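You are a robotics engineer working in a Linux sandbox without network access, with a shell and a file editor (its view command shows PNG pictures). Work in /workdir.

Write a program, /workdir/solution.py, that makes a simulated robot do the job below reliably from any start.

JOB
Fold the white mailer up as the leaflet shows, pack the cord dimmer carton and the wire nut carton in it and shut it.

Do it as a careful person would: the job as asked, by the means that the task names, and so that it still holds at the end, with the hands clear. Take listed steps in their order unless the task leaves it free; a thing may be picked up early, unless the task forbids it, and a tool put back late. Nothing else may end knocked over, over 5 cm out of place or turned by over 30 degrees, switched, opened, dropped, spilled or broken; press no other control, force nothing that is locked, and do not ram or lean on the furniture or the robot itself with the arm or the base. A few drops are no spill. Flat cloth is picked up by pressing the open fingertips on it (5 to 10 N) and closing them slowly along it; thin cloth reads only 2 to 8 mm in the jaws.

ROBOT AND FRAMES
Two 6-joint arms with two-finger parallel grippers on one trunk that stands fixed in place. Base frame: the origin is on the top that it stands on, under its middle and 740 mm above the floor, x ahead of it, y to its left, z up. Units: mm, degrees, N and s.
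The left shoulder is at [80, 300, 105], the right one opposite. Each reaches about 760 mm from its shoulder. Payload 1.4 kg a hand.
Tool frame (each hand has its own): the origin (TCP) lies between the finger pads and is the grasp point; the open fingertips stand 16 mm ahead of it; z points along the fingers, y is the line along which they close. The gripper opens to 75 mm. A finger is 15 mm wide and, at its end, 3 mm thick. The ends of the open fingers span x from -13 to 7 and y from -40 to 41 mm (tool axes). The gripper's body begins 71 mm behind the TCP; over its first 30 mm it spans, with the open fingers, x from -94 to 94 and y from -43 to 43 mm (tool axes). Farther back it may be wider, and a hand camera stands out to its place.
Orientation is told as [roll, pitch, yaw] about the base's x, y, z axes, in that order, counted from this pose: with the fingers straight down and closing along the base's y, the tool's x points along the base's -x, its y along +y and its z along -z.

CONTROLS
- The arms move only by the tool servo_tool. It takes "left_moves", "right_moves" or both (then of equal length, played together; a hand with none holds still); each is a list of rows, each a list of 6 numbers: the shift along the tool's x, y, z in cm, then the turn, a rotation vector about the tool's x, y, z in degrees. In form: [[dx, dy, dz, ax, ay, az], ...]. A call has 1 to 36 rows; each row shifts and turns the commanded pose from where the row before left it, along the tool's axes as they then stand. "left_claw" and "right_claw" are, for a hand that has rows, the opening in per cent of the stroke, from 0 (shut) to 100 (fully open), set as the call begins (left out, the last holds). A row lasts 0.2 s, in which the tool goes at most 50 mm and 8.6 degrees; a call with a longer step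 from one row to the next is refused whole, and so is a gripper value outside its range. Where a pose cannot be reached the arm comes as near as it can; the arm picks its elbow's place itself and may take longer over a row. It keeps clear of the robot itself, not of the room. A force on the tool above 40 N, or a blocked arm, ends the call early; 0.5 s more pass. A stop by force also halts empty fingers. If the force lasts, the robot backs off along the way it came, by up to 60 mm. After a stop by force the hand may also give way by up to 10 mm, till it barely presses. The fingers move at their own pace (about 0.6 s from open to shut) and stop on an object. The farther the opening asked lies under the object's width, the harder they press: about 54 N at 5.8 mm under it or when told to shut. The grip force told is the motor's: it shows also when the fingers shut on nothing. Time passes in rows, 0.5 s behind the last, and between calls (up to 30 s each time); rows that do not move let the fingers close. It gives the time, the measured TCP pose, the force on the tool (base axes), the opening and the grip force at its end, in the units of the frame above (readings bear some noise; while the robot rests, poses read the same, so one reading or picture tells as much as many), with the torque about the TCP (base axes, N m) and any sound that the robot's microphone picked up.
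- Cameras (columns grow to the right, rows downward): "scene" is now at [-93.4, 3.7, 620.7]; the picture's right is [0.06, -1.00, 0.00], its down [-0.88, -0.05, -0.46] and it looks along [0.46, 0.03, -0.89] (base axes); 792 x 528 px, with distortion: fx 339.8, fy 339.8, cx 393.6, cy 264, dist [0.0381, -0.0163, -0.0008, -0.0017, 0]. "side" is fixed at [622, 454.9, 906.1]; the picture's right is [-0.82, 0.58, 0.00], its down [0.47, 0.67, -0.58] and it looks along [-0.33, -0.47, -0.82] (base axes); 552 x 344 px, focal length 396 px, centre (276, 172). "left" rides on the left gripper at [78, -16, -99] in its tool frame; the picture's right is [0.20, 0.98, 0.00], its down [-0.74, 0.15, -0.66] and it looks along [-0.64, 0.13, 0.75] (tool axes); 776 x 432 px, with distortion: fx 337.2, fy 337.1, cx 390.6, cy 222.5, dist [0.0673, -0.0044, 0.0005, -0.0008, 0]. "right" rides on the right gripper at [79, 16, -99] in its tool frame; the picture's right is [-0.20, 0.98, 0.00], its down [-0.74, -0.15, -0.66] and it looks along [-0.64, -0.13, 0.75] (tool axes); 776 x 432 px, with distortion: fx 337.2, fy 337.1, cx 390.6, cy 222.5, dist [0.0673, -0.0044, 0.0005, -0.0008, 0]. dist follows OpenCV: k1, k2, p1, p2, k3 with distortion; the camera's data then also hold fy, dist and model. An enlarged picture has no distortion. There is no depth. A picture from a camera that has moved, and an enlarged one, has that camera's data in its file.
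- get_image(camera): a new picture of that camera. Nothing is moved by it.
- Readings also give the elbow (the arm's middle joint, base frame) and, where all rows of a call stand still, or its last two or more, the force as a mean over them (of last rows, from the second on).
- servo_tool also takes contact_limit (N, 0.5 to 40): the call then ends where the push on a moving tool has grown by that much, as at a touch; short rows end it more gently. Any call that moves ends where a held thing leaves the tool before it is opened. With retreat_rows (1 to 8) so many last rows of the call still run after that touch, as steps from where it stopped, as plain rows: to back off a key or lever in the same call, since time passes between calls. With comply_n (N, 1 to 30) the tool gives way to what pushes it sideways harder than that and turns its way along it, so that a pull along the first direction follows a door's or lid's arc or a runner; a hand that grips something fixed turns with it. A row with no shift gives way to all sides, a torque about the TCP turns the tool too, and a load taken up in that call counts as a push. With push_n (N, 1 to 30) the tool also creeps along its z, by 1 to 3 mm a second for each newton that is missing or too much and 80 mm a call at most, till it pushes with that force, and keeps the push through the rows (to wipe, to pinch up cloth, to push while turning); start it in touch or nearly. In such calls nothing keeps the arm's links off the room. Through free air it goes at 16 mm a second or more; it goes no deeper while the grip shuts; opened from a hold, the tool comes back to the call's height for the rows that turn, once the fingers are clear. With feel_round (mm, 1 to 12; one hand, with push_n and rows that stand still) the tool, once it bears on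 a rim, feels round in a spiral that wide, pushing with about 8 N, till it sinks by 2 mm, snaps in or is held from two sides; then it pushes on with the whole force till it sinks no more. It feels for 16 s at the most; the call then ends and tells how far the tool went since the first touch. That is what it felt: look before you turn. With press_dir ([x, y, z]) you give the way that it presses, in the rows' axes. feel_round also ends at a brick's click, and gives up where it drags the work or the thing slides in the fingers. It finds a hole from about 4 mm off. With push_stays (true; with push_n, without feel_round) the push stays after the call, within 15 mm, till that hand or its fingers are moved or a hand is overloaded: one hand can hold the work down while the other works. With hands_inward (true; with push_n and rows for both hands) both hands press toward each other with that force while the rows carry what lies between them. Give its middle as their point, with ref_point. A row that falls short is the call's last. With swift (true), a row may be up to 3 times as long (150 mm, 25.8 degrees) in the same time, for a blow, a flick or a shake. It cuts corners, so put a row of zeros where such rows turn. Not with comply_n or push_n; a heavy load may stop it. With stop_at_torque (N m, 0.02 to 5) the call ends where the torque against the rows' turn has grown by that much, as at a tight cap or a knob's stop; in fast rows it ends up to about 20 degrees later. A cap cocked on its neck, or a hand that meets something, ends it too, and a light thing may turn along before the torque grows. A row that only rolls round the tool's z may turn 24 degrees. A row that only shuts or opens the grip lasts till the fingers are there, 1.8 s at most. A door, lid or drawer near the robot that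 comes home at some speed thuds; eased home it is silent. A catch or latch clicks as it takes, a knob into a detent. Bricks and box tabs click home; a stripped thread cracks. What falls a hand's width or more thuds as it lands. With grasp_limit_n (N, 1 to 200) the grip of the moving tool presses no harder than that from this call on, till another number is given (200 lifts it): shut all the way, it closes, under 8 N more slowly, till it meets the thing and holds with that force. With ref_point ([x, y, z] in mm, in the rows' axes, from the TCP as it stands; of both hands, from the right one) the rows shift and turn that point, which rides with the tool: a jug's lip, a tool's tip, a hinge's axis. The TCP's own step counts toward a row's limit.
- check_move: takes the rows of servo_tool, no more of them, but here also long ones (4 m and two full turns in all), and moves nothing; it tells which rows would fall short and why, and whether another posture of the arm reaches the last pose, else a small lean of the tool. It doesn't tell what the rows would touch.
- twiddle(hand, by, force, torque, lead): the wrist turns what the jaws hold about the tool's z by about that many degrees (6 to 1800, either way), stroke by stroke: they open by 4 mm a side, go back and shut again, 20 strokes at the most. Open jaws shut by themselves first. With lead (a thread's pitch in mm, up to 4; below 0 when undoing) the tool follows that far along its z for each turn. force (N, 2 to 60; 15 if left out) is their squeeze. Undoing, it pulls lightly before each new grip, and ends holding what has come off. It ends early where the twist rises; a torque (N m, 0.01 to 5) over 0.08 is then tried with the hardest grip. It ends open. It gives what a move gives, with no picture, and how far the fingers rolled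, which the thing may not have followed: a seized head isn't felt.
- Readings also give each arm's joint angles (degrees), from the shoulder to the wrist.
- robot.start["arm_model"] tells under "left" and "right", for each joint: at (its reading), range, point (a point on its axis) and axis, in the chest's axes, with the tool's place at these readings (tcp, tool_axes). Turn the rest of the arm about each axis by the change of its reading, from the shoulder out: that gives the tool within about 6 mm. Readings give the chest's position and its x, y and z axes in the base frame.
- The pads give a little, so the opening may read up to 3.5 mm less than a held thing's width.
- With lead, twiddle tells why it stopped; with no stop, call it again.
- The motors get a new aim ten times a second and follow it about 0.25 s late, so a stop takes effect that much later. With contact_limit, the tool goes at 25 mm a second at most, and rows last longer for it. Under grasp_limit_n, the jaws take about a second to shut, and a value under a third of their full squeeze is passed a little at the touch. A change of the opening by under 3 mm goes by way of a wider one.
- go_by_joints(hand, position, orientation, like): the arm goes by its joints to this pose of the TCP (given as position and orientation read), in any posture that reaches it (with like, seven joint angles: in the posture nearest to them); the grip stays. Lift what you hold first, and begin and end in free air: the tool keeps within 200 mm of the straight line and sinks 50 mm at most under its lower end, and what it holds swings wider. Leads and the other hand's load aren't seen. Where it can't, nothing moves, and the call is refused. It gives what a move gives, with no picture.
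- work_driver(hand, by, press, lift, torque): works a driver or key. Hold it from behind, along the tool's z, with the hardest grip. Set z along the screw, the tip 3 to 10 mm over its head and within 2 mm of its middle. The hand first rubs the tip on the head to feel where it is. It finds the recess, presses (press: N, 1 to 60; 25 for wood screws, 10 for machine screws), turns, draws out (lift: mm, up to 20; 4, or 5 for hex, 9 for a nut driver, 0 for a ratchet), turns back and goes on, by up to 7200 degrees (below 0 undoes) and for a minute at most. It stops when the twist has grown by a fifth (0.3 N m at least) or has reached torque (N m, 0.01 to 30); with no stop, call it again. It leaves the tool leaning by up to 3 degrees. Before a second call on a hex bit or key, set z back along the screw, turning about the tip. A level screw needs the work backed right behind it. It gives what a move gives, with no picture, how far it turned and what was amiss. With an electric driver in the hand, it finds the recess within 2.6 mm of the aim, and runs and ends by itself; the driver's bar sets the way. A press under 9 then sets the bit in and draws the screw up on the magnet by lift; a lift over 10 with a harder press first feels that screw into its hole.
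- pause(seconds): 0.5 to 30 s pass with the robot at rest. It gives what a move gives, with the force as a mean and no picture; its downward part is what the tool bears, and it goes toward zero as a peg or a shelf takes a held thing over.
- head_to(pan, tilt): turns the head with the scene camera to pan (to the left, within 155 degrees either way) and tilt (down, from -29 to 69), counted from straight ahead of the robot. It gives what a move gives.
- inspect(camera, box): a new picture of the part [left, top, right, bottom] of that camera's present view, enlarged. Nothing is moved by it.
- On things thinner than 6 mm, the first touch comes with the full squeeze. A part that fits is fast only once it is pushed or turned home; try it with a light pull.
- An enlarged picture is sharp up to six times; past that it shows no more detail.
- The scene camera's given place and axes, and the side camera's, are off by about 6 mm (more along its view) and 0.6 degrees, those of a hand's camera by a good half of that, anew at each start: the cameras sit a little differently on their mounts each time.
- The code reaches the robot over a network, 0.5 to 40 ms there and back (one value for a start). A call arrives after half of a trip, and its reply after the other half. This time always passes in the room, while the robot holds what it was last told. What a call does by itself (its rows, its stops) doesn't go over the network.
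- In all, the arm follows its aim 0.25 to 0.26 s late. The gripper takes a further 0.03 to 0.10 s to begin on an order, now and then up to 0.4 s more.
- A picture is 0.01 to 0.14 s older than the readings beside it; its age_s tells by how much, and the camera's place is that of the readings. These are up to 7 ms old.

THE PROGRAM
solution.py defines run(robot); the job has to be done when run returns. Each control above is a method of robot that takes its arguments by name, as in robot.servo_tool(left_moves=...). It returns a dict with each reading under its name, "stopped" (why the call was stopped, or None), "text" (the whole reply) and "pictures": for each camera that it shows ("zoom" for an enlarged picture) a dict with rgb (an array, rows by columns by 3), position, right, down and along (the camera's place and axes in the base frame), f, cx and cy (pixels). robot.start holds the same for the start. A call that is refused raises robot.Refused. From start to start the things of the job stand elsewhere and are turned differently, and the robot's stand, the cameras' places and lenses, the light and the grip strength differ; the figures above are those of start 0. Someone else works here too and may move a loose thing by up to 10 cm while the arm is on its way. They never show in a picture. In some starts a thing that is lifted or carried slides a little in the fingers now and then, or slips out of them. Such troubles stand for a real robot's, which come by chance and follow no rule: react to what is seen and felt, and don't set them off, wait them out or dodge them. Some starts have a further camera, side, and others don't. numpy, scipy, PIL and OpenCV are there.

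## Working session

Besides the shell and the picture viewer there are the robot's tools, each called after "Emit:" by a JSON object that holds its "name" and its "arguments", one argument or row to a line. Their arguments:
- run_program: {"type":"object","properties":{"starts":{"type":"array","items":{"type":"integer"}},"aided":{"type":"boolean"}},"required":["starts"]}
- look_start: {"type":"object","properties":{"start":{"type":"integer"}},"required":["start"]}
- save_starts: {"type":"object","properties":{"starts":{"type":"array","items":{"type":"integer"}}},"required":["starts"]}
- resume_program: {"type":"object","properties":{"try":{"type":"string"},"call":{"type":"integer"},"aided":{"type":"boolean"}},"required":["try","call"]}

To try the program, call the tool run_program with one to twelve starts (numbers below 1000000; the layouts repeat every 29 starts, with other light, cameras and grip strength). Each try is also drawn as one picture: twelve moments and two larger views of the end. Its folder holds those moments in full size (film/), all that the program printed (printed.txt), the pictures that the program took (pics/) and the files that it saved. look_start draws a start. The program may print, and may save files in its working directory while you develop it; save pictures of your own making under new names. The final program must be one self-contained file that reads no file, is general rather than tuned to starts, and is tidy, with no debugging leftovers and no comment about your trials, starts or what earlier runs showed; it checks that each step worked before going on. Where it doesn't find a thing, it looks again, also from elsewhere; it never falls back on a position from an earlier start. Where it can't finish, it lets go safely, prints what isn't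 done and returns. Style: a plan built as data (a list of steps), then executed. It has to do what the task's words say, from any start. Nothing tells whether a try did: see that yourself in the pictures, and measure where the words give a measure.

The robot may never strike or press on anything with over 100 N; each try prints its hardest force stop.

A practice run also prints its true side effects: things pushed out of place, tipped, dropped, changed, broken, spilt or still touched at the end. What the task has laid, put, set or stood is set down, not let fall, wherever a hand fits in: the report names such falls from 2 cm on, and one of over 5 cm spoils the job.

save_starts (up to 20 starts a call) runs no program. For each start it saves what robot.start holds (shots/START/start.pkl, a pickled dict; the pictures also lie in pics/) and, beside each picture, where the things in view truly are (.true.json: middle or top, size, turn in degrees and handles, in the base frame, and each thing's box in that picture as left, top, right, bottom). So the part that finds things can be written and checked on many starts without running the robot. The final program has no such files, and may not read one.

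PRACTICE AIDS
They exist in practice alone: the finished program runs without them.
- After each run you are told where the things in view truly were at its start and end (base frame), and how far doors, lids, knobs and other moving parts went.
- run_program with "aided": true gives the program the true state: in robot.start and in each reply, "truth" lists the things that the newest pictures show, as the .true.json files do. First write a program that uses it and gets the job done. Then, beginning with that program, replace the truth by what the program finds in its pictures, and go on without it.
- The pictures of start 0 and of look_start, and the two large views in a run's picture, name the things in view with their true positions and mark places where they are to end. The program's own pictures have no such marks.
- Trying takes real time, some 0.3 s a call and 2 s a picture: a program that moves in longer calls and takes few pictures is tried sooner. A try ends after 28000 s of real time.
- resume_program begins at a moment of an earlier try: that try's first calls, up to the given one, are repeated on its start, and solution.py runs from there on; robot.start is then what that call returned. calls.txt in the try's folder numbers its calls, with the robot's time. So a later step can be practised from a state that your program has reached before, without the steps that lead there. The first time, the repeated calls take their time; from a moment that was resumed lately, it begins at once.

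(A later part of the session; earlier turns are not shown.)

```bash
cd /workdir && ls && wc -l src/*.py dev/h.py
```

```text
__pycache__
dev
mk.sh
pics
runs
shots
show.py
solution.py
src
src_ctx6
src_v1
start0
state
  235 src/a_geom.py
  154 src/b_rig.py
   52 src/c_card.py
  248 src/d_see.py
   81 src/e_cal.py
  148 src/f_job.py
  173 src/g_ready.py
  256 src/h_fold.py
  133 src/i_shut.py
   62 src/j_plan.py
  112 dev/h.py
 1654 total
```

```bash
cd /workdir && cat src/a_geom.py src/b_rig.py src/c_card.py
```

```text
import itertools
import re
from collections import Counter, namedtuple
from contextlib import contextmanager
from functools import cached_property

import cv2
import numpy as np
from scipy.optimize import least_squares
from scipy.spatial import ConvexHull
from scipy.spatial.distance import cdist
from scipy.spatial.transform import Rotation


class Trouble(Exception):
    """A step did not go as it should."""


class Stuck(Exception):
    """The job cannot go on."""


# ---------------------------------------------------------------- poses

X, Y, Z = np.eye(3)


def unit(v):
    v = np.asarray(v, float)
    return v / np.linalg.norm(v)


def pose(p=(0, 0, 0), R=np.eye(3)):
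    T = np.eye(4)
    T[:3, :3], T[:3, 3] = R, p
    return T


def rot(axis, degrees):
    return cv2.Rodrigues(unit(axis) * np.radians(degrees))[0]


def turn(point, axis, degrees):
    """The turn about a line."""
    R = rot(axis, degrees)
    return pose(np.asarray(point, float) - R @ point, R)


def twist(x):
    return pose(x[:3], cv2.Rodrigues(np.radians(x[3:6]))[0])


def untwist(T):
    return np.r_[T[:3, 3], np.degrees(cv2.Rodrigues(T[:3, :3])[0][:, 0])]


def flat(x, y, yaw):
    return pose((x, y, 0), rot(Z, yaw))


def yaw_of(T):
    return np.degrees(np.arctan2(T[1, 0], T[0, 0]))


def inv(T):
    return pose(-T[:3, :3].T @ T[:3, 3], T[:3, :3].T)


def apply(T, points):
    return np.asarray(points, float) @ T[:3, :3].T + T[:3, 3]


def gap(A, B):
    """Millimetres and degrees between two poses."""
    d = untwist(inv(A) @ B)
    return np.linalg.norm(d[:3]), np.linalg.norm(d[3:])


def line(A, B, mm=30, deg=7):
    """Poses from A (left out) to B, at most mm and deg apart."""
    d, a = gap(A, B)
    n = max(1, int(np.ceil(max(d / mm, a / deg))))
    step = untwist(inv(A) @ B)
    return [A @ twist(step * (i + 1) / n) for i in range(n)]


def raised(T, dz):
    return pose((0, 0, dz)) @ T


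def block(x, y, z):
    return np.array(list(itertools.product(x, y, z)), float)


def distance(points, a, b):
    """How near the points come to the stretch from a to b."""
    points, way = points - a, np.subtract(b, a)
    return np.linalg.norm(points - np.outer(np.clip(points @ way / (way @ way), 0, 1), way), axis=1).min()


# ---------------------------------------------------------------- arm kinematics

SIDE = {'left': 1, 'right': -1}
OTHER = {'left': 'right', 'right': 'left'}
LOW = np.array([-148, -88, 2, -88, 2, -118.])
HIGH = np.array([173, 118, 175, 88, 178, 118.])
STIFFNESS = np.array([300, 400, 300, 14, 14, 8.5]) * 1000
SAG = np.array([0, 1.3, 0, 7, 5, 0]) / 1000
MAST = (0, 0, 0), (-160, 0, 540)
UPPER, FORE, FORE_BEND, WRIST, HAND_Z, HAND_X = 264.0, 252.25, 13.76, 74.0, 166.3, 44.0


def joints_for(hand, T):
    """The joint angles for a tool pose; the elbow's is below its range if the pose is too far."""
    s, R = SIDE[hand], T[:3, :3]
    wrist = T[:3, 3] - HAND_Z * R[:, 2] - HAND_X * R[:, 0] - [60, 300 * s, 105]
    swing = np.arctan2(wrist[1], wrist[0])
    out = np.array([np.cos(swing), np.sin(swing), 0])
    across = np.array([-out[1], out[0], 0])
    pitch = (np.arctan2(R[:, 2] @ out, R[2, 2]) + np.pi / 4) % (2 * np.pi) - np.pi / 4
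    r, z = wrist @ out - 20 - WRIST * np.sin(pitch), wrist[2] - WRIST * np.cos(pitch)
    c = (r * r + z * z - UPPER ** 2 - FORE ** 2) / (2 * UPPER * FORE)
    bend = np.arccos(np.clip(c, -1, 1))
    shoulder = np.arctan2(r, z) - np.arctan2(FORE * np.sin(bend), UPPER + FORE * np.cos(bend))
    elbow = bend + np.radians(FORE_BEND)
    back = np.sin(pitch) * Z - np.cos(pitch) * out
    roll = np.arctan2(R[:, 1] @ back, -R[:, 0] @ back)
    tilt = np.pi / 2 + s * np.arcsin(np.clip(R[:, 2] @ across, -1, 1))
    q = np.degrees([-s * swing, shoulder, elbow, pitch - shoulder - elbow, tilt, -s * roll])
    if abs(c) > 1:
        q[2] = -100
    return q


def links(hand, q):
    """The frames from the arm's foot to its tool."""
    s = SIDE[hand]
    frames = [pose((60, 300 * s, 105), rot(Z, -s * q[0]))]
    for p, axis, angle in (((20, 0, 0), Y, q[1]), ((0, 0, UPPER), Y, q[2] - FORE_BEND),
                           ((0, 0, FORE), Y, q[3] + FORE_BEND), ((0, 0, WRIST), X, -s * (q[4] - 90)),
                           ((0, 0, 0), Z, -s * q[5]), ((HAND_X, 0, HAND_Z), Z, 0)):
        frames.append(frames[-1] @ pose(p, rot(axis, angle)))
    return frames


def sag(q):
    """How far the hand's weight bends each joint beyond its reading."""
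    upper, fore, pitch, tilt = np.radians([q[1], q[1] + q[2] - FORE_BEND, q[1:4].sum(), q[4] - 90])
    wrist = (WRIST + 76 * np.cos(tilt)) * np.sin(pitch)
    reach = UPPER * np.sin(upper) + FORE * np.sin(fore) + wrist
    return SAG * [0, reach, 0, wrist, 76 * np.sin(tilt) * np.cos(pitch), 0]


def read_pose(reply, hand):
    R = Rotation.from_euler('xyz', reply[hand + '_orientation'], degrees=True).as_matrix()
    return pose(reply[hand + '_position'], R @ np.diag([-1., 1., -1.]))


def hand_parts(width):
    """The fingers, the gripper's body, the wrist and the camera as convex sets of points in the tool's frame."""
    outline = (7, 16, 2), (-4, 16, 2), (7, -60, 26), (-96, -58, 26)
    fingers = [np.array([(x, s * (width / 2 + y), z) for x, z, thick in outline for y in (0, thick)]) for s in (1, -1)]
    return fingers + [block((-96, 7), (-45, 45), (-90, -62)), block((-75, -13), (-31, 31), (-195, -90)),
                      block((0, 105), (-32, 32), (-130, -85))]


HAND = np.vstack(hand_parts(75))


class Arm:
    """One arm, with what its readings are off by: in the joints, at the foot and at the camera."""

    def __init__(self, hand):
        self.hand = hand
        self.errors = np.zeros((3, 6))

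    def joints(self, T):
        q = joints_for(self.hand, inv(twist(self.errors[1])) @ T) - self.errors[0]
        return q - sag(q - sag(q))

    def at(self, q):
        return twist(self.errors[1]) @ links(self.hand, q + sag(q) + self.errors[0])[-1]

    def margin(self, T):
        q = self.joints(T)
        return min((q - LOW).min(), (HIGH - q).min())

    def within(self, T):
        """T, or if it lies just beyond the joints' ranges, the nearest pose that does not."""
        if self.margin(T) > 0.5:
            return T
        near = self.at(least_squares(lambda q: untwist(inv(T) @ self.at(q)) * [3, 3, 3, 1, 1, 1],
                                     np.clip(self.joints(T), LOW + 1, HIGH - 1), bounds=(LOW + 0.5, HIGH - 0.5)).x)
        if np.greater(gap(T, near), (3, 8)).any():
            raise Trouble('a pose is out of the %s arm\'s reach' % self.hand)
        return near

    def room(self, T):
        """The least of the joints' margin and the hand's distance from its own arm and from the mast."""
        q, points = self.joints(T), apply(T, HAND)
        frames = links(self.hand, q)
        foot, shoulder, elbow = (F[:3, 3] for F in frames[:3])
        motor = apply(frames[3], [(-75, 0, 74)])
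        return min((q - LOW).min(), (HIGH - q).min(), distance(points, foot * [1, 1, 0], foot) - 55,
                   distance(points, shoulder, elbow) - 45, distance(points, *MAST) - 50, distance(motor, *MAST) - 85)

    def between(self, A, B):
        """Poses from A (left out) to B, joint by joint."""
        a, b = self.joints(A), self.joints(B)
        for n in itertools.count(max(1, int(abs(b - a).max() / 12))):
            path = [self.at(a + (b - a) * k / n) for k in range(n + 1)]
            if all(np.less(gap(P, Q), (42, 8)).all() for P, Q in zip(path, path[1:])):
                return path[1:]

    def along(self, A, B):
        """Poses from A (left out) to B that keep the hand's height and its lean, on a curve round the arm's foot."""
        path, (a, b) = self.between(A, B), (apply(T, TIP)[2] for T in (A, B))
        return [raised(T, a + (b - a) * k / len(path) - apply(T, TIP)[2]) for k, T in enumerate(path, 1)]

    def clearance(self, path):
        """How well the hand keeps clear of the table and the robot on this path; below zero it does not."""
        low = [apply(T, HAND)[:, 2].min() for T in path]
        return min(min(low) - min(low[0] - 6, low[-1] - 6, 30), min(map(self.room, path)) + 10)

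    def true(self, reading):
        return self.at(joints_for(self.hand, reading))

    def reading(self, T):
        return links(self.hand, self.joints(T))[-1]

    def loaded(self, T, force, at=(1, 0, 16)):
        """Where to aim so that the soft joints rest at T while the tool's point `at` exerts this force."""
        q, point = self.joints(T), apply(T, at)
        slope = np.array([apply(self.at(q + 0.01 * e), at) - point for e in np.eye(6)]) / np.radians(0.01)
        return self.at(q + np.degrees(slope @ force / STIFFNESS))


# ---------------------------------------------------------------- driving the arms

TIP = (1, 0, 16)


class Rig:
    """The robot, commanded in true poses."""

    def __init__(self, robot):
        self.robot, self.reply = robot, robot.start
        self.arm = {h: Arm(h) for h in SIDE}
        self.aim = {h: read_pose(self.reply, h) for h in SIDE}
        self.clicks = 0

    def now(self, hand):
        return self.arm[hand].true(read_pose(self.reply, hand))

    def goal(self, hand):
        return self.arm[hand].true(self.aim[hand])

    def width(self, hand):
        return self.reply[hand + '_width']

    def play(self, paths, widths=None, carrying=False, **options):
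        """Runs one list of poses for each hand. Unless something is being carried, the move goes on
        where card leaves the fingers, and once after a stop by force."""
        rows, stops = {}, 0
        for hand, path in paths.items():
            aims = [self.aim[hand]] + [self.arm[hand].reading(self.arm[hand].within(T)) for T in path]
            rows[hand] = [T for A, B in zip(aims, aims[1:]) for T in line(A, B, 49, 8.55)]
        while any(rows.values()):
            count, call = min(36, max(len(r) for r in rows.values())), dict(options)
            for hand, aims in rows.items():
                rows[hand] = aims = aims + (aims[-1:] or [self.aim[hand]]) * (count - len(aims))
                steps = [untwist(inv(A) @ B) for A, B in zip([self.aim[hand]] + aims, aims[:count])]
                call[hand + '_moves'] = (np.array(steps) * [.1, .1, .1, 1, 1, 1]).tolist()
                if widths and hand in widths:
                    call[hand + '_claw'] = float(np.clip(widths[hand] / 0.75, 0, 100))
            self.reply = self.robot.servo_tool(**call)
            stop, short = self.reply['stopped'], 'out of reach' in self.reply['text']
            for hand, aims in rows.items():
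                self.aim[hand] = read_pose(self.reply, hand) if stop or short else aims[count - 1]
            self.clicks += 'click' in self.reply['text']
            if short:
                raise Trouble('an arm fell short of its pose')
            if not stop:
                rows = {hand: aims[count:] for hand, aims in rows.items()}
                continue
            stops += 1
            if carrying or stops > (3 if 'left the tool' in stop else 1):
                raise Trouble(stop)
            row = re.search(r'row (\d+)', stop)
            k = min(int(row[1]), count) - 1 if row else count - 1
            rows = {hand: line(self.aim[hand], aims[k], 10) + aims[k + 1:] for hand, aims in rows.items()}

    def go(self, hand, *poses, width=None, mm=30, deg=7, **options):
        """Moves one hand straight through the poses."""
        path = [self.goal(hand)]
        for T in poses:
            path += line(path[-1], T, mm, deg)
        self.play({hand: path[1:]}, None if width is None else {hand: width}, **options)

    def grip(self, hand, width, force=200, rows=3):
        self.play({hand: [self.goal(hand)] * rows}, {hand: width}, grasp_limit_n=force)

    def go_both(self, targets, widths=None, mm=30, deg=7):
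        """Moves the hands straight to their poses, at the same time."""
        self.play({h: line(self.goal(h), T, mm, deg) for h, T in targets.items()}, widths)

    def travel(self, targets, widths=None):
        """Moves the hands through free air, joint by joint."""
        self.play({h: self.arm[h].between(self.goal(h), T) for h, T in targets.items()}, widths)

    def anchor(self, hand):
        """Tells the arm its aim outright, so that no error of the steps before stays in it."""
        T = self.aim[hand]
        angles = Rotation.from_matrix(T[:3, :3] @ np.diag([-1., 1., -1.])).as_euler('xyz', degrees=True)
        self.reply = self.robot.go_by_joints(hand=hand, position=T[:3, 3].tolist(), orientation=angles.tolist(),
                                             like=np.ravel(self.reply[hand + '_joint angles']).tolist())

    def steer(self, paths, axes=(1, 1, 1), rows=4, rounds=3, most=30):
        """Follows the paths against a load: along `axes`, what the tips trail by is added to the aim."""
        lead = {h: np.zeros(3) for h in paths}
        count = max(len(p) for p in paths.values())
        for first in range(0, count + rounds * rows, rows):
            parts = {h: p[first:first + rows] or p[-1:] for h, p in paths.items()}
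            self.play({h: [pose(lead[h]) @ T for T in part] for h, part in parts.items()})
            trail = {h: (apply(part[-1], TIP) - apply(self.now(h), TIP)) * axes for h, part in parts.items()}
            worst = max(np.linalg.norm(t) for t in trail.values())
            if first + rows >= count and worst < 1.2:
                break
            for hand in paths:
                lead[hand] += trail[hand]
                lead[hand] *= min(1, most / (np.linalg.norm(lead[hand]) + 1e-9))
        return worst

    def wait(self, seconds):
        self.reply = self.robot.pause(seconds=seconds)


def tool(point, side, lean=(0, 0), at=TIP):
    """The tool pose that has its point `at` on `point`, its x toward `side`, and leans toward x and y."""
    z = -unit([np.tan(np.radians(lean[0])), np.tan(np.radians(lean[1])), 1])
    x = unit(np.asarray(side, float) - z * (z @ side))
    R = np.column_stack([x, np.cross(z, x), z])
    return pose(np.asarray(point, float) - R @ at, R)


def toward(azimuth):
    return np.array([np.cos(np.radians(azimuth)), np.sin(np.radians(azimuth)), 0])


def leaning(azimuth, tilt, spin):
    """The axes of a tool that stands with its x toward `spin` and is then leant toward `azimuth`."""
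    return rot(toward(azimuth + 90), tilt) @ np.column_stack([toward(spin), toward(spin - 90), -Z])


def placed(point, R, at=TIP):
    return pose(np.asarray(point, float) - R @ at, R)


def pointing(point, back, side):
    """The tool with its tip on `point`, its wrist toward `back` and its x toward `side`."""
    z = -unit(back)
    x = unit(np.asarray(side, float) - z * (z @ side))
    return placed(point, np.column_stack([x, np.cross(z, x), z]))


def poking(point, normal, R):
    """The shut tool with its tip against a face at `point`."""
    tip = np.array([(x, y, 16) for x in (-4, 7) for y in (-2, 2)]) @ R.T
    middle = tip.mean(0)
    return pose(point - middle + normal * ((middle - tip) @ normal).max(), R)


def backed(T, mm):
    return T @ pose((0, 0, -mm))


def sided(hand, T):
    """A pose of the left hand, or its mirror image for the right one."""
    mirror = np.diag([1., SIDE[hand], 1, 1])
    return mirror @ T @ mirror


def level(T):
    return flat(T[0, 3], T[1, 3], yaw_of(T))


def parked(hand, swung=0):
    """A pose in which the arm leaves the work in view; it can be swung outward about its foot."""
    return sided(hand, turn((60, 300, 0), Z, swung) @ placed((270, 300, 150), leaning(180, 30, 120)))


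# ---------------------------------------------------------------- the mailer
# Its frame lies under the middle of its floor, x toward the front wall. Outlines are those of the flat blank.
# Left and right are as seen from before the front wall.

def both_halves(half):
    return half + [(x, -y) for x, y in reversed(half)]


def mailer_panels():
    """For each panel: its parent, a point on its crease, the crease's axis and its outline."""
    panels = {
        'floor': (None, None, None, both_halves([(51.5, 88.3), (-51.5, 88.3)])),
        'front': ('floor', (51.5, 0), -Y, both_halves([(114.6, 85), (51.5, 85)])),
        'back': ('floor', (-51.5, 0), Y, both_halves([(-51.5, 85), (-114.5, 85)])),
        'lid': ('back', (-114.5, 0), Y, both_halves([(-114.5, 77), (-213.6, 77)])),
        'flap': ('lid', (-213.6, 0), Y, both_halves([(-213.6, 72.7), (-252, 72.7), (-266, 66.8), (-271.9, 53)]))}
    ear = [(112.8, 85), (111.3, 108.3), (97, 132.7), (54.5, 132.7), (54.5, 85)]
    for hand, s in SIDE.items():
        for name, parent, y, outline in (
                ('front ear', 'front', 85, ear),
                ('back ear', 'back', 85, [(-x, y) for x, y in reversed(ear)]),
                ('outer', 'floor', 88.3, [(53.4, 88.3), (53.4, 151.3), (-53.4, 151.3), (-53.4, 88.3)]),
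                ('top', hand + ' outer', 151.3, [(49.4, 151.3), (49.4, 158), (-49.4, 158), (-49.4, 151.3)]),
                ('inner', hand + ' top', 158, [(49.4, 158), (46.3, 219.65), (-46.3, 219.65), (-49.4, 158)]),
                ('wing', 'lid', 77, [(-116.7, 77), (-121.5, 94), (-131.1, 108), (-144.3, 120.6), (-160, 131.1),
                                     (-189.2, 131.1), (-208.5, 77)])):
            panels[hand + ' ' + name] = (parent, (0, -s * y), -s * X, [(a, -s * b) for a, b in outline])
    return panels


PANELS = mailer_panels()


def folded(angles):
    """For each panel, the pose that takes it from the flat blank to where these crease angles put it."""
    frames = {}
    for name, (parent, point, axis, _) in PANELS.items():
        frames[name] = frames[parent] if parent else np.eye(4)
        if angles.get(name):
            frames[name] = frames[name] @ turn((*point, 1.5), axis, angles[name])
    return frames


def placed_panels(box, angles):
    return box @ np.array(list(folded(angles).values()))


def lineage(name):
    """A panel and those that it hangs on."""
    return [name] + lineage(PANELS[name][0]) if name else []
```

```bash
cd /workdir && cat src/f_job.py src/g_ready.py
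```

```text
# ---------------------------------------------------------------- the robot at its work

Carton = namedtuple('Carton', 'colour size level')
CARTONS = {'cord dimmer carton': Carton('blue', (110, 50, 18), 3), 'wire nut carton': Carton('red', (75, 48, 18), 21)}
HALF_TURN = flat(0, 0, 180)
MAP_CENTRE, MAP_SPAN, MAP_STEP = np.array([150, 0, 0]), 750, 5


def map_cells(points):
    """The columns and rows of these points in the map of the table."""
    return np.round((np.asarray(points)[..., :2] - MAP_CENTRE[:2] + MAP_SPAN) / MAP_STEP).astype('i4')


class Job(Rig):
    """The robot, with what it knows of the mailer, the cartons and the free table top."""

    def __init__(self, robot):
        super().__init__(robot)
        self.calibration = Calibration(self.arm)
        self.box, self.angles = flat(250, 50, 0), Counter()
        self.table = np.zeros((2 * MAP_SPAN // MAP_STEP + 1,) * 2, bool)
        self.wide = None

    def on(self, hand, T):
        """A pose for the left hand at the turned box, or its mirror image for the right one, in the base frame."""
        return self.box @ HALF_TURN @ sided(hand, T)

    def reach(self, targets, widths=None, **options):
        """Moves the hands through free air, where need be by way of their parking poses."""
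        paths = {}
        for hand, T in targets.items():
            arm = self.arm[hand]
            routes = [[self.goal(hand)] + [parked(hand, swung) for swung in by] + [T] for by in ((), (0,), (45,))]
            routes = [sum(map(arm.between, stops, stops[1:]), stops[:1]) for stops in routes]
            paths[hand] = max(routes, key=lambda route: min(arm.clearance(route), 0))[1:]
        self.play(paths, widths, **options)
        for hand in targets:
            if np.greater(gap(read_pose(self.reply, hand), self.aim[hand]), (4, 1.2)).any():
                self.anchor(hand)

    def park(self, swung=0):
        self.reach({h: parked(h, swung) for h in SIDE if gap(self.goal(h), parked(h, swung))[0] > 15})

    def withdraw(self):
        """Lets go of whatever card is held and takes the hands away from the work."""
        for hand in SIDE:
            T = self.now(hand)
            if T[2, 3] < 140:
                self.go(hand, T, width=max(self.width(hand) + 8, 26), grasp_limit_n=200)
                ways = [backed(T, 70), raised(backed(T, 35), 40), raised(T, 60), backed(T, 35)]
                self.go(hand, next((way for way in ways if self.arm[hand].margin(way) > 1), T), mm=15)
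        self.park()

    def view(self, camera='scene', points=None):
        """A new picture; one of the scene is enlarged on the points, if any are given."""
        if points is None:
            picture = self.robot.get_image(camera=camera)['pictures'][camera]
        else:
            uv, size = self.wide.project(points), np.array(self.wide.rgb.shape[1::-1])
            half = min((np.ptp(uv, axis=0) / size).max() + 0.05, 0.98) * size / 2
            middle = np.clip((uv.min(0) + uv.max(0)) / 2, half, size - half)
            box = np.r_[middle - half, middle + half].astype(int).tolist()
            picture = self.robot.inspect(camera=camera, box=box)['pictures']['zoom']
        view = View(picture, self.reply, camera)
        view.pose = self.calibration.camera(*view.sight)
        if camera == 'scene' and points is None:
            self.wide = view
            self.table |= view.from_above(view.bare(), MAP_CENTRE, MAP_SPAN, MAP_STEP) > 0.5
        return view

    def close_view(self):
        return self.view(points=np.vstack([apply(self.box, points) for points, _ in card_faces(self.angles)]))

    def measure(self, view, expected):
        """Fits the mailer's pose and creases to the picture; tells whether it is well seen."""
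        def state(x):
            return view.pose, box @ flat(*x[:3]), Counter({**angles, **{c: angles[c] + d for c, d in zip(free, x[3:])}})

        angles, fits = Counter({**self.angles, **expected}), []
        box = shift_onto_edges(view, self.box, angles, 120, 6, range(-28, 29, 4), below=70, every=3)
        box = shift_onto_edges(view, box, angles, 8, 2, range(-3, 4), below=70)
        for wall in ('back', 'front'):
            if angles[wall] and wall not in expected:
                angles[wall] = fold_onto_edges(view, box, angles, wall, angles[wall] - 10, angles[wall] + 10)
        change = {crease: angle - self.angles[crease] for crease, angle in expected.items()}
        for share in (1, 0.5, 0):
            fit = Counter({**angles, **{crease: self.angles[crease] + share * d for crease, d in change.items()}})
            for crease, d in change.items():
                span = 12 + abs(d) * min(share, 1 - share)
                fit[crease] = fold_onto_edges(view, box, fit, crease, fit[crease] - span, fit[crease] + span)
            fits.append(fit)
        angles = max(fits, key=lambda fit: edge_match(view, box, fit, 2)[0])
        free = [crease for crease in PANELS if crease in expected or angles[crease]]
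        spread = [6 if crease in (*expected, 'front', 'back') else 0.6 for crease in free]
        x, _, on_edge = trace(view, state, [5, 5, 2] + spread, (3, 2.5, 2.5))
        seen = on_edge.sum() > 0.5 * len(on_edge) + 20
        self.box, self.angles = state(x)[1], state(x)[2] if seen else self.angles
        return seen

    def look(self, expected=()):
        """Finds how the mailer lies and how far its creases are folded, given those that are expected to have changed."""
        expected, last = dict(expected), self.box
        for swung in (0, 0, 45, 45):
            before = self.box
            if self.measure(self.close_view(), expected) and gap(before, self.box)[0] < 30:
                return
            if gap(before, self.box)[0] < 30 or swung:
                self.park(45)
                self.box = shift_onto_edges(self.view(), last, {**self.angles, **expected}, 160, 8, range(0, 360, 6), every=4)
        self.box = last
        raise Trouble('the mailer is not seen')

    def confirm(self):
        """Makes sure, just before touching it, that the mailer still lies where it was seen."""
        view = self.close_view()
        found = shift_onto_edges(view, self.box, self.angles, 120, 6, range(-28, 29, 4), every=4)
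        found = shift_onto_edges(view, found, self.angles, 8, 2, range(-3, 4))
        here, there = (edge_match(view, box, self.angles, 3)[0] for box in (self.box, found))
        if np.greater(gap(self.box, found), (6, 2.5)).any() and there > here + 25:
            raise Trouble('the mailer was moved')

    def spot(self, view, name, guess, radius):
        """The pose of a carton near `guess`, if the picture shows it there."""
        colour, (length, width, height), _ = CARTONS[name]
        likeness, faces = view.tinted(colour), carton_faces(length, width, height)
        _, place = search(view, likeness, faces, guess, range(0, 360, 15), radius, 4, 12)
        fits = [search(view, likeness, faces, T, range(-12, 13, 2), 6, 1.5, 12)
                for T in (place, place @ flat(0, 0.2 * width, 180))]
        stripe = block(np.linspace(-0.4, 0.4, 9) * length, [-0.4 * width], [height])
        whiteness = [sample(view.rgb.min(2), view.project(apply(T, stripe))[None]).mean() for _, T in fits]
        return fits[np.argmax(whiteness)][1] if max(fits[0][0], fits[1][0]) > 0.1 else None

    def find_carton(self, name):
        """Looks for a carton on the table: from the head, with the arms here and there, then from the hands."""
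        everywhere = flat(*MAP_CENTRE[:2], 0), 720
        for swung in (0, 45):
            self.park(swung)
            place = self.spot(self.view(), name, *everywhere)
            if place is not None:
                return place
        for hand, swung in itertools.product(SIDE, (40, 10, -20)):
            self.reach({hand: sided(hand, turn((60, 300, 0), Z, swung) @ tool((370, 300, 125), X))})
            place = self.spot(self.view(hand), name, *everywhere)
            if place is not None:
                return place
        raise Trouble('the %s is not seen' % name)


# ---------------------------------------------------------------- getting ready

WORK = flat(280, 0, 30)


def find_blank(job):
    for pan, tilt in ((0, 62), (35, 55), (-35, 55)):
        job.reply = job.robot.head_to(pan=pan, tilt=tilt)
        view = job.view()
        score, job.box = search(view, view.card(), card_faces({}), flat(250, 50, 0), range(0, 360, 6), 380, 6)
        if score > 0.4:
            break
    else:
        raise Trouble('the flat mailer is not seen')
    if gap(job.box, WORK)[0] > 340 or gap(job.box, WORK)[1] > 100:
        raise Stuck('the mailer does not lie where both hands can work on it')
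    if pan:
        job.reply = job.robot.head_to(pan=0, tilt=62)
    for hand in SIDE:
        job.anchor(hand)
    job.park(45)
    job.view()


def calibrate(job, count):
    """Takes pictures of the blank until `count` from each hand agree, and fits the robot's errors to them."""
    calibration = job.calibration
    job.park(45)
    calibration.blanks.append([*job.box[:2, 3], yaw_of(job.box)])
    if not calibration.add(job.close_view()):
        raise Trouble('the blank is not well seen')
    agree = calibration.solve()
    for hand in SIDE:
        kept, blank = len(calibration.sightings), flat(*calibration.blanks[-1])
        for T in viewpoints(job.arm[hand], blank, count + 2 - agree[hand], len(calibration.blanks)):
            job.travel({hand: T})
            calibration.add(job.view(hand))
        job.park(45)
        job.box = blank
        job.look()
        if np.greater(gap(job.box, blank), (4, 1.2)).any():
            del calibration.sightings[kept:]
            raise Trouble('the mailer was moved')
        agree = calibration.solve()
    job.wide.pose = calibration.camera(*job.wide.sight)
    if min(agree[hand] for hand in SIDE) < 0.6 * count or not agree['scene']:
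        raise Trouble('too few pictures agree')


def grasp(arm, place, anyhow=False):
    """How to take a carton across its width, and the room there is on its way to the box.
    Where there is no room for a straight grip, `anyhow` allows one that is off its middle, askew or leaning."""
    ways = itertools.product((0, -18, 18), (0, -30, 30), (0, -12, 12, -22, 22)) if anyhow else [(0, 0, 0)]
    options = []
    for (shift, skew, lean), s in itertools.product(ways, (1, -1)):
        T = place @ flat(shift, 0, skew) @ tool((0, 0, 5), s * X, (lean, 0))
        room = min(arm.room(T), arm.room(raised(T, 55)))
        if room > 0 and not (shift or skew):
            way = arm.along(raised(T, 25), sided(arm.hand, tool((290, 260, 30), Y)))
            room = min(room, 8 + min(map(arm.room, way)))
        options.append((min(room, 10) + room / 1000 - (abs(shift) + abs(skew) + abs(lean)) / 6, T, room))
    return max(options, key=lambda option: option[0])[1:]


def take(job, name, place, anyhow=False):
    """Grips a carton, after a look from close by. Gives the hand and its pose against the carton."""
    hand = 'left' if place[1, 3] > 0 else 'right'
    for _ in range(4):
        grip = inv(place) @ grasp(job.arm[hand], place, anyhow)[0]
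        job.reach({hand: raised(place @ grip, 55)}, {hand: 75}, grasp_limit_n=200)
        seen = job.spot(job.view(hand), name, place, 130)
        if seen is None:
            raise Trouble('the %s is gone' % name)
        seen = min(seen, seen @ HALF_TURN, key=lambda T: gap(place, T)[1])
        there, place = np.less(gap(place, seen), (20, 15)).all(), seen
        if there:
            job.go(hand, raised(place @ grip, 35), place @ grip, mm=20)
            job.grip(hand, 0, 22)
            if -5 < job.width(hand) - CARTONS[name].size[1] < (22 if anyhow else 5):
                return hand, grip
            break
    raise Trouble('the %s is not in the fingers' % name)


def carry(job, hand, rise, goal):
    """Lifts the carton a little and carries it, close over the table, to the goal."""
    lifted = raised(job.goal(hand), rise)
    job.play({hand: line(job.goal(hand), lifted) + job.arm[hand].along(lifted, goal)}, carrying=True)


def needed_room(job):
    """For each cell of the table's map, how far it is from where the blank or a hand will pass."""
    free = np.ones(job.table.shape, 'u1')
    for K in [job.box] + line(job.box, WORK, 15, 4):
        for points, _ in card_faces({}):
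            cv2.fillConvexPoly(free, map_cells(apply(K, points)), 0)
    cv2.circle(free, map_cells((300, 0)).tolist(), 228 // MAP_STEP, 0, -1)
    cv2.rectangle(free, *map_cells([(255, -355), (400, 355)]).tolist(), 0, -1)
    return cv2.distanceTransform(free, cv2.DIST_L2, 5) * MAP_STEP


def clear_away(job, name):
    """Moves a carton aside if it lies in the way of the folding, or where it cannot be taken upright."""
    def least(distances, place):
        return distances[tuple(np.clip(map_cells(apply(place, outline)), 0, len(distances) - 1).T[::-1])].min()

    length, width, _ = CARTONS[name].size
    outline = block(np.linspace(-length, length, 5) / 2, np.linspace(-width, width, 3) / 2, [0])
    needed, place = needed_room(job), job.find_carton(name)
    arm = job.arm['left' if place[1, 3] > 0 else 'right']
    if least(needed, place) > 12 and grasp(arm, place)[1] > 6:
        return
    job.park(0)
    job.view()
    bare = job.table.astype('u1')
    cv2.circle(bare, map_cells(place[:3, 3]).tolist(), int(length / 2 + 25) // MAP_STEP, 1, -1)
    bare = cv2.distanceTransform(bare, cv2.DIST_L2, 5) * MAP_STEP
    spots = []
    for x, y, yaw in itertools.product(range(-30, 320, 15), range(120, 560, 15), range(0, 180, 30)):
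        spot = flat(x, y * SIDE[arm.hand], yaw)
        merit = min(least(needed, spot), 35) + min(least(bare, spot), 35) - gap(place, spot)[0] / 20
        if least(needed, spot) > 15 and least(bare, spot) > 12:
            spots.append((merit, spot))
    hand, grip = take(job, name, place, True)
    goals = (spot @ K @ grip for _, spot in sorted(spots, key=lambda s: -s[0])[:400] if grasp(arm, spot)[1] > 12
             for K in (np.eye(4), HALF_TURN))
    goal = next((T for T in goals if arm.room(T) > 5 and min(map(arm.room, arm.along(job.goal(hand), T))) > -8), None)
    if goal is None:
        raise Trouble('there is no free place for the %s' % name)
    carry(job, hand, 16, raised(goal, 16))
    job.go(hand, raised(goal, -1), mm=8, carrying=True)
    job.grip(hand, 75)
    job.go(hand, raised(goal, 55))


def press_points(job, path):
    """For both hands, a pose on the blank that has room all along its path."""
    stages, options = path[::max(1, len(path) // 3)] + path[-1:], {}
    for hand, arm in job.arm.items():
        options[hand] = []
        for point, spin in itertools.product(((0, 118), (0, 180), (82, 108), (85, 55), (-85, 108), (-85, 55), (-170, 55)),
                                             range(0, 360, 30)):
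            T = sided(hand, tool((*point, 3), toward(spin)))
            room = min(arm.room(P) for P in [K @ T for K in stages] + [raised(K @ T, 50) for K in (path[0], path[-1])])
            if room > 0 and (path[-1] @ T)[0, 3] < 345:
                options[hand].append((min(room, 25) - abs(spin - 180) / 40 - abs(point[0]) / 40, T))
    pairs = [(a + b, {'left': A, 'right': B}) for (a, A), (b, B) in itertools.product(*options.values())
             if cdist(apply(A, HAND), apply(B, HAND)).min() > 100 and gap(A, B)[0] > 200]
    if not pairs:
        raise Trouble('the hands cannot both reach the blank')
    return max(pairs, key=lambda pair: pair[0])[1]


def draw_blank(job):
    """Draws the blank under both hands' fingertips to where it is folded."""
    for _ in range(3):
        job.look()
        if np.less(gap(job.box, WORK), (14, 5)).all():
            return
        path = [job.box] + line(job.box, WORK, 12, 3)
        holds = press_points(job, path)
        job.reach({h: raised(job.box @ T, 50) for h, T in holds.items()}, {h: 30 for h in SIDE})
        job.confirm()
        job.go_both({h: raised(job.box @ T, 8) for h, T in holds.items()})
        job.go_both({h: raised(job.box @ T, -3.5) for h, T in holds.items()}, mm=6)
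        job.steer({h: [raised(K @ T, -3.5) for K in path[1:]] for h, T in holds.items()}, (1, 1, 0))
        job.go_both({h: raised(WORK @ T, -3.5) for h, T in holds.items()})
        job.go_both({h: raised(WORK @ T, 50) for h, T in holds.items()})
        job.box = WORK
        job.park(45)
    raise Trouble('the blank does not follow the fingers')
```

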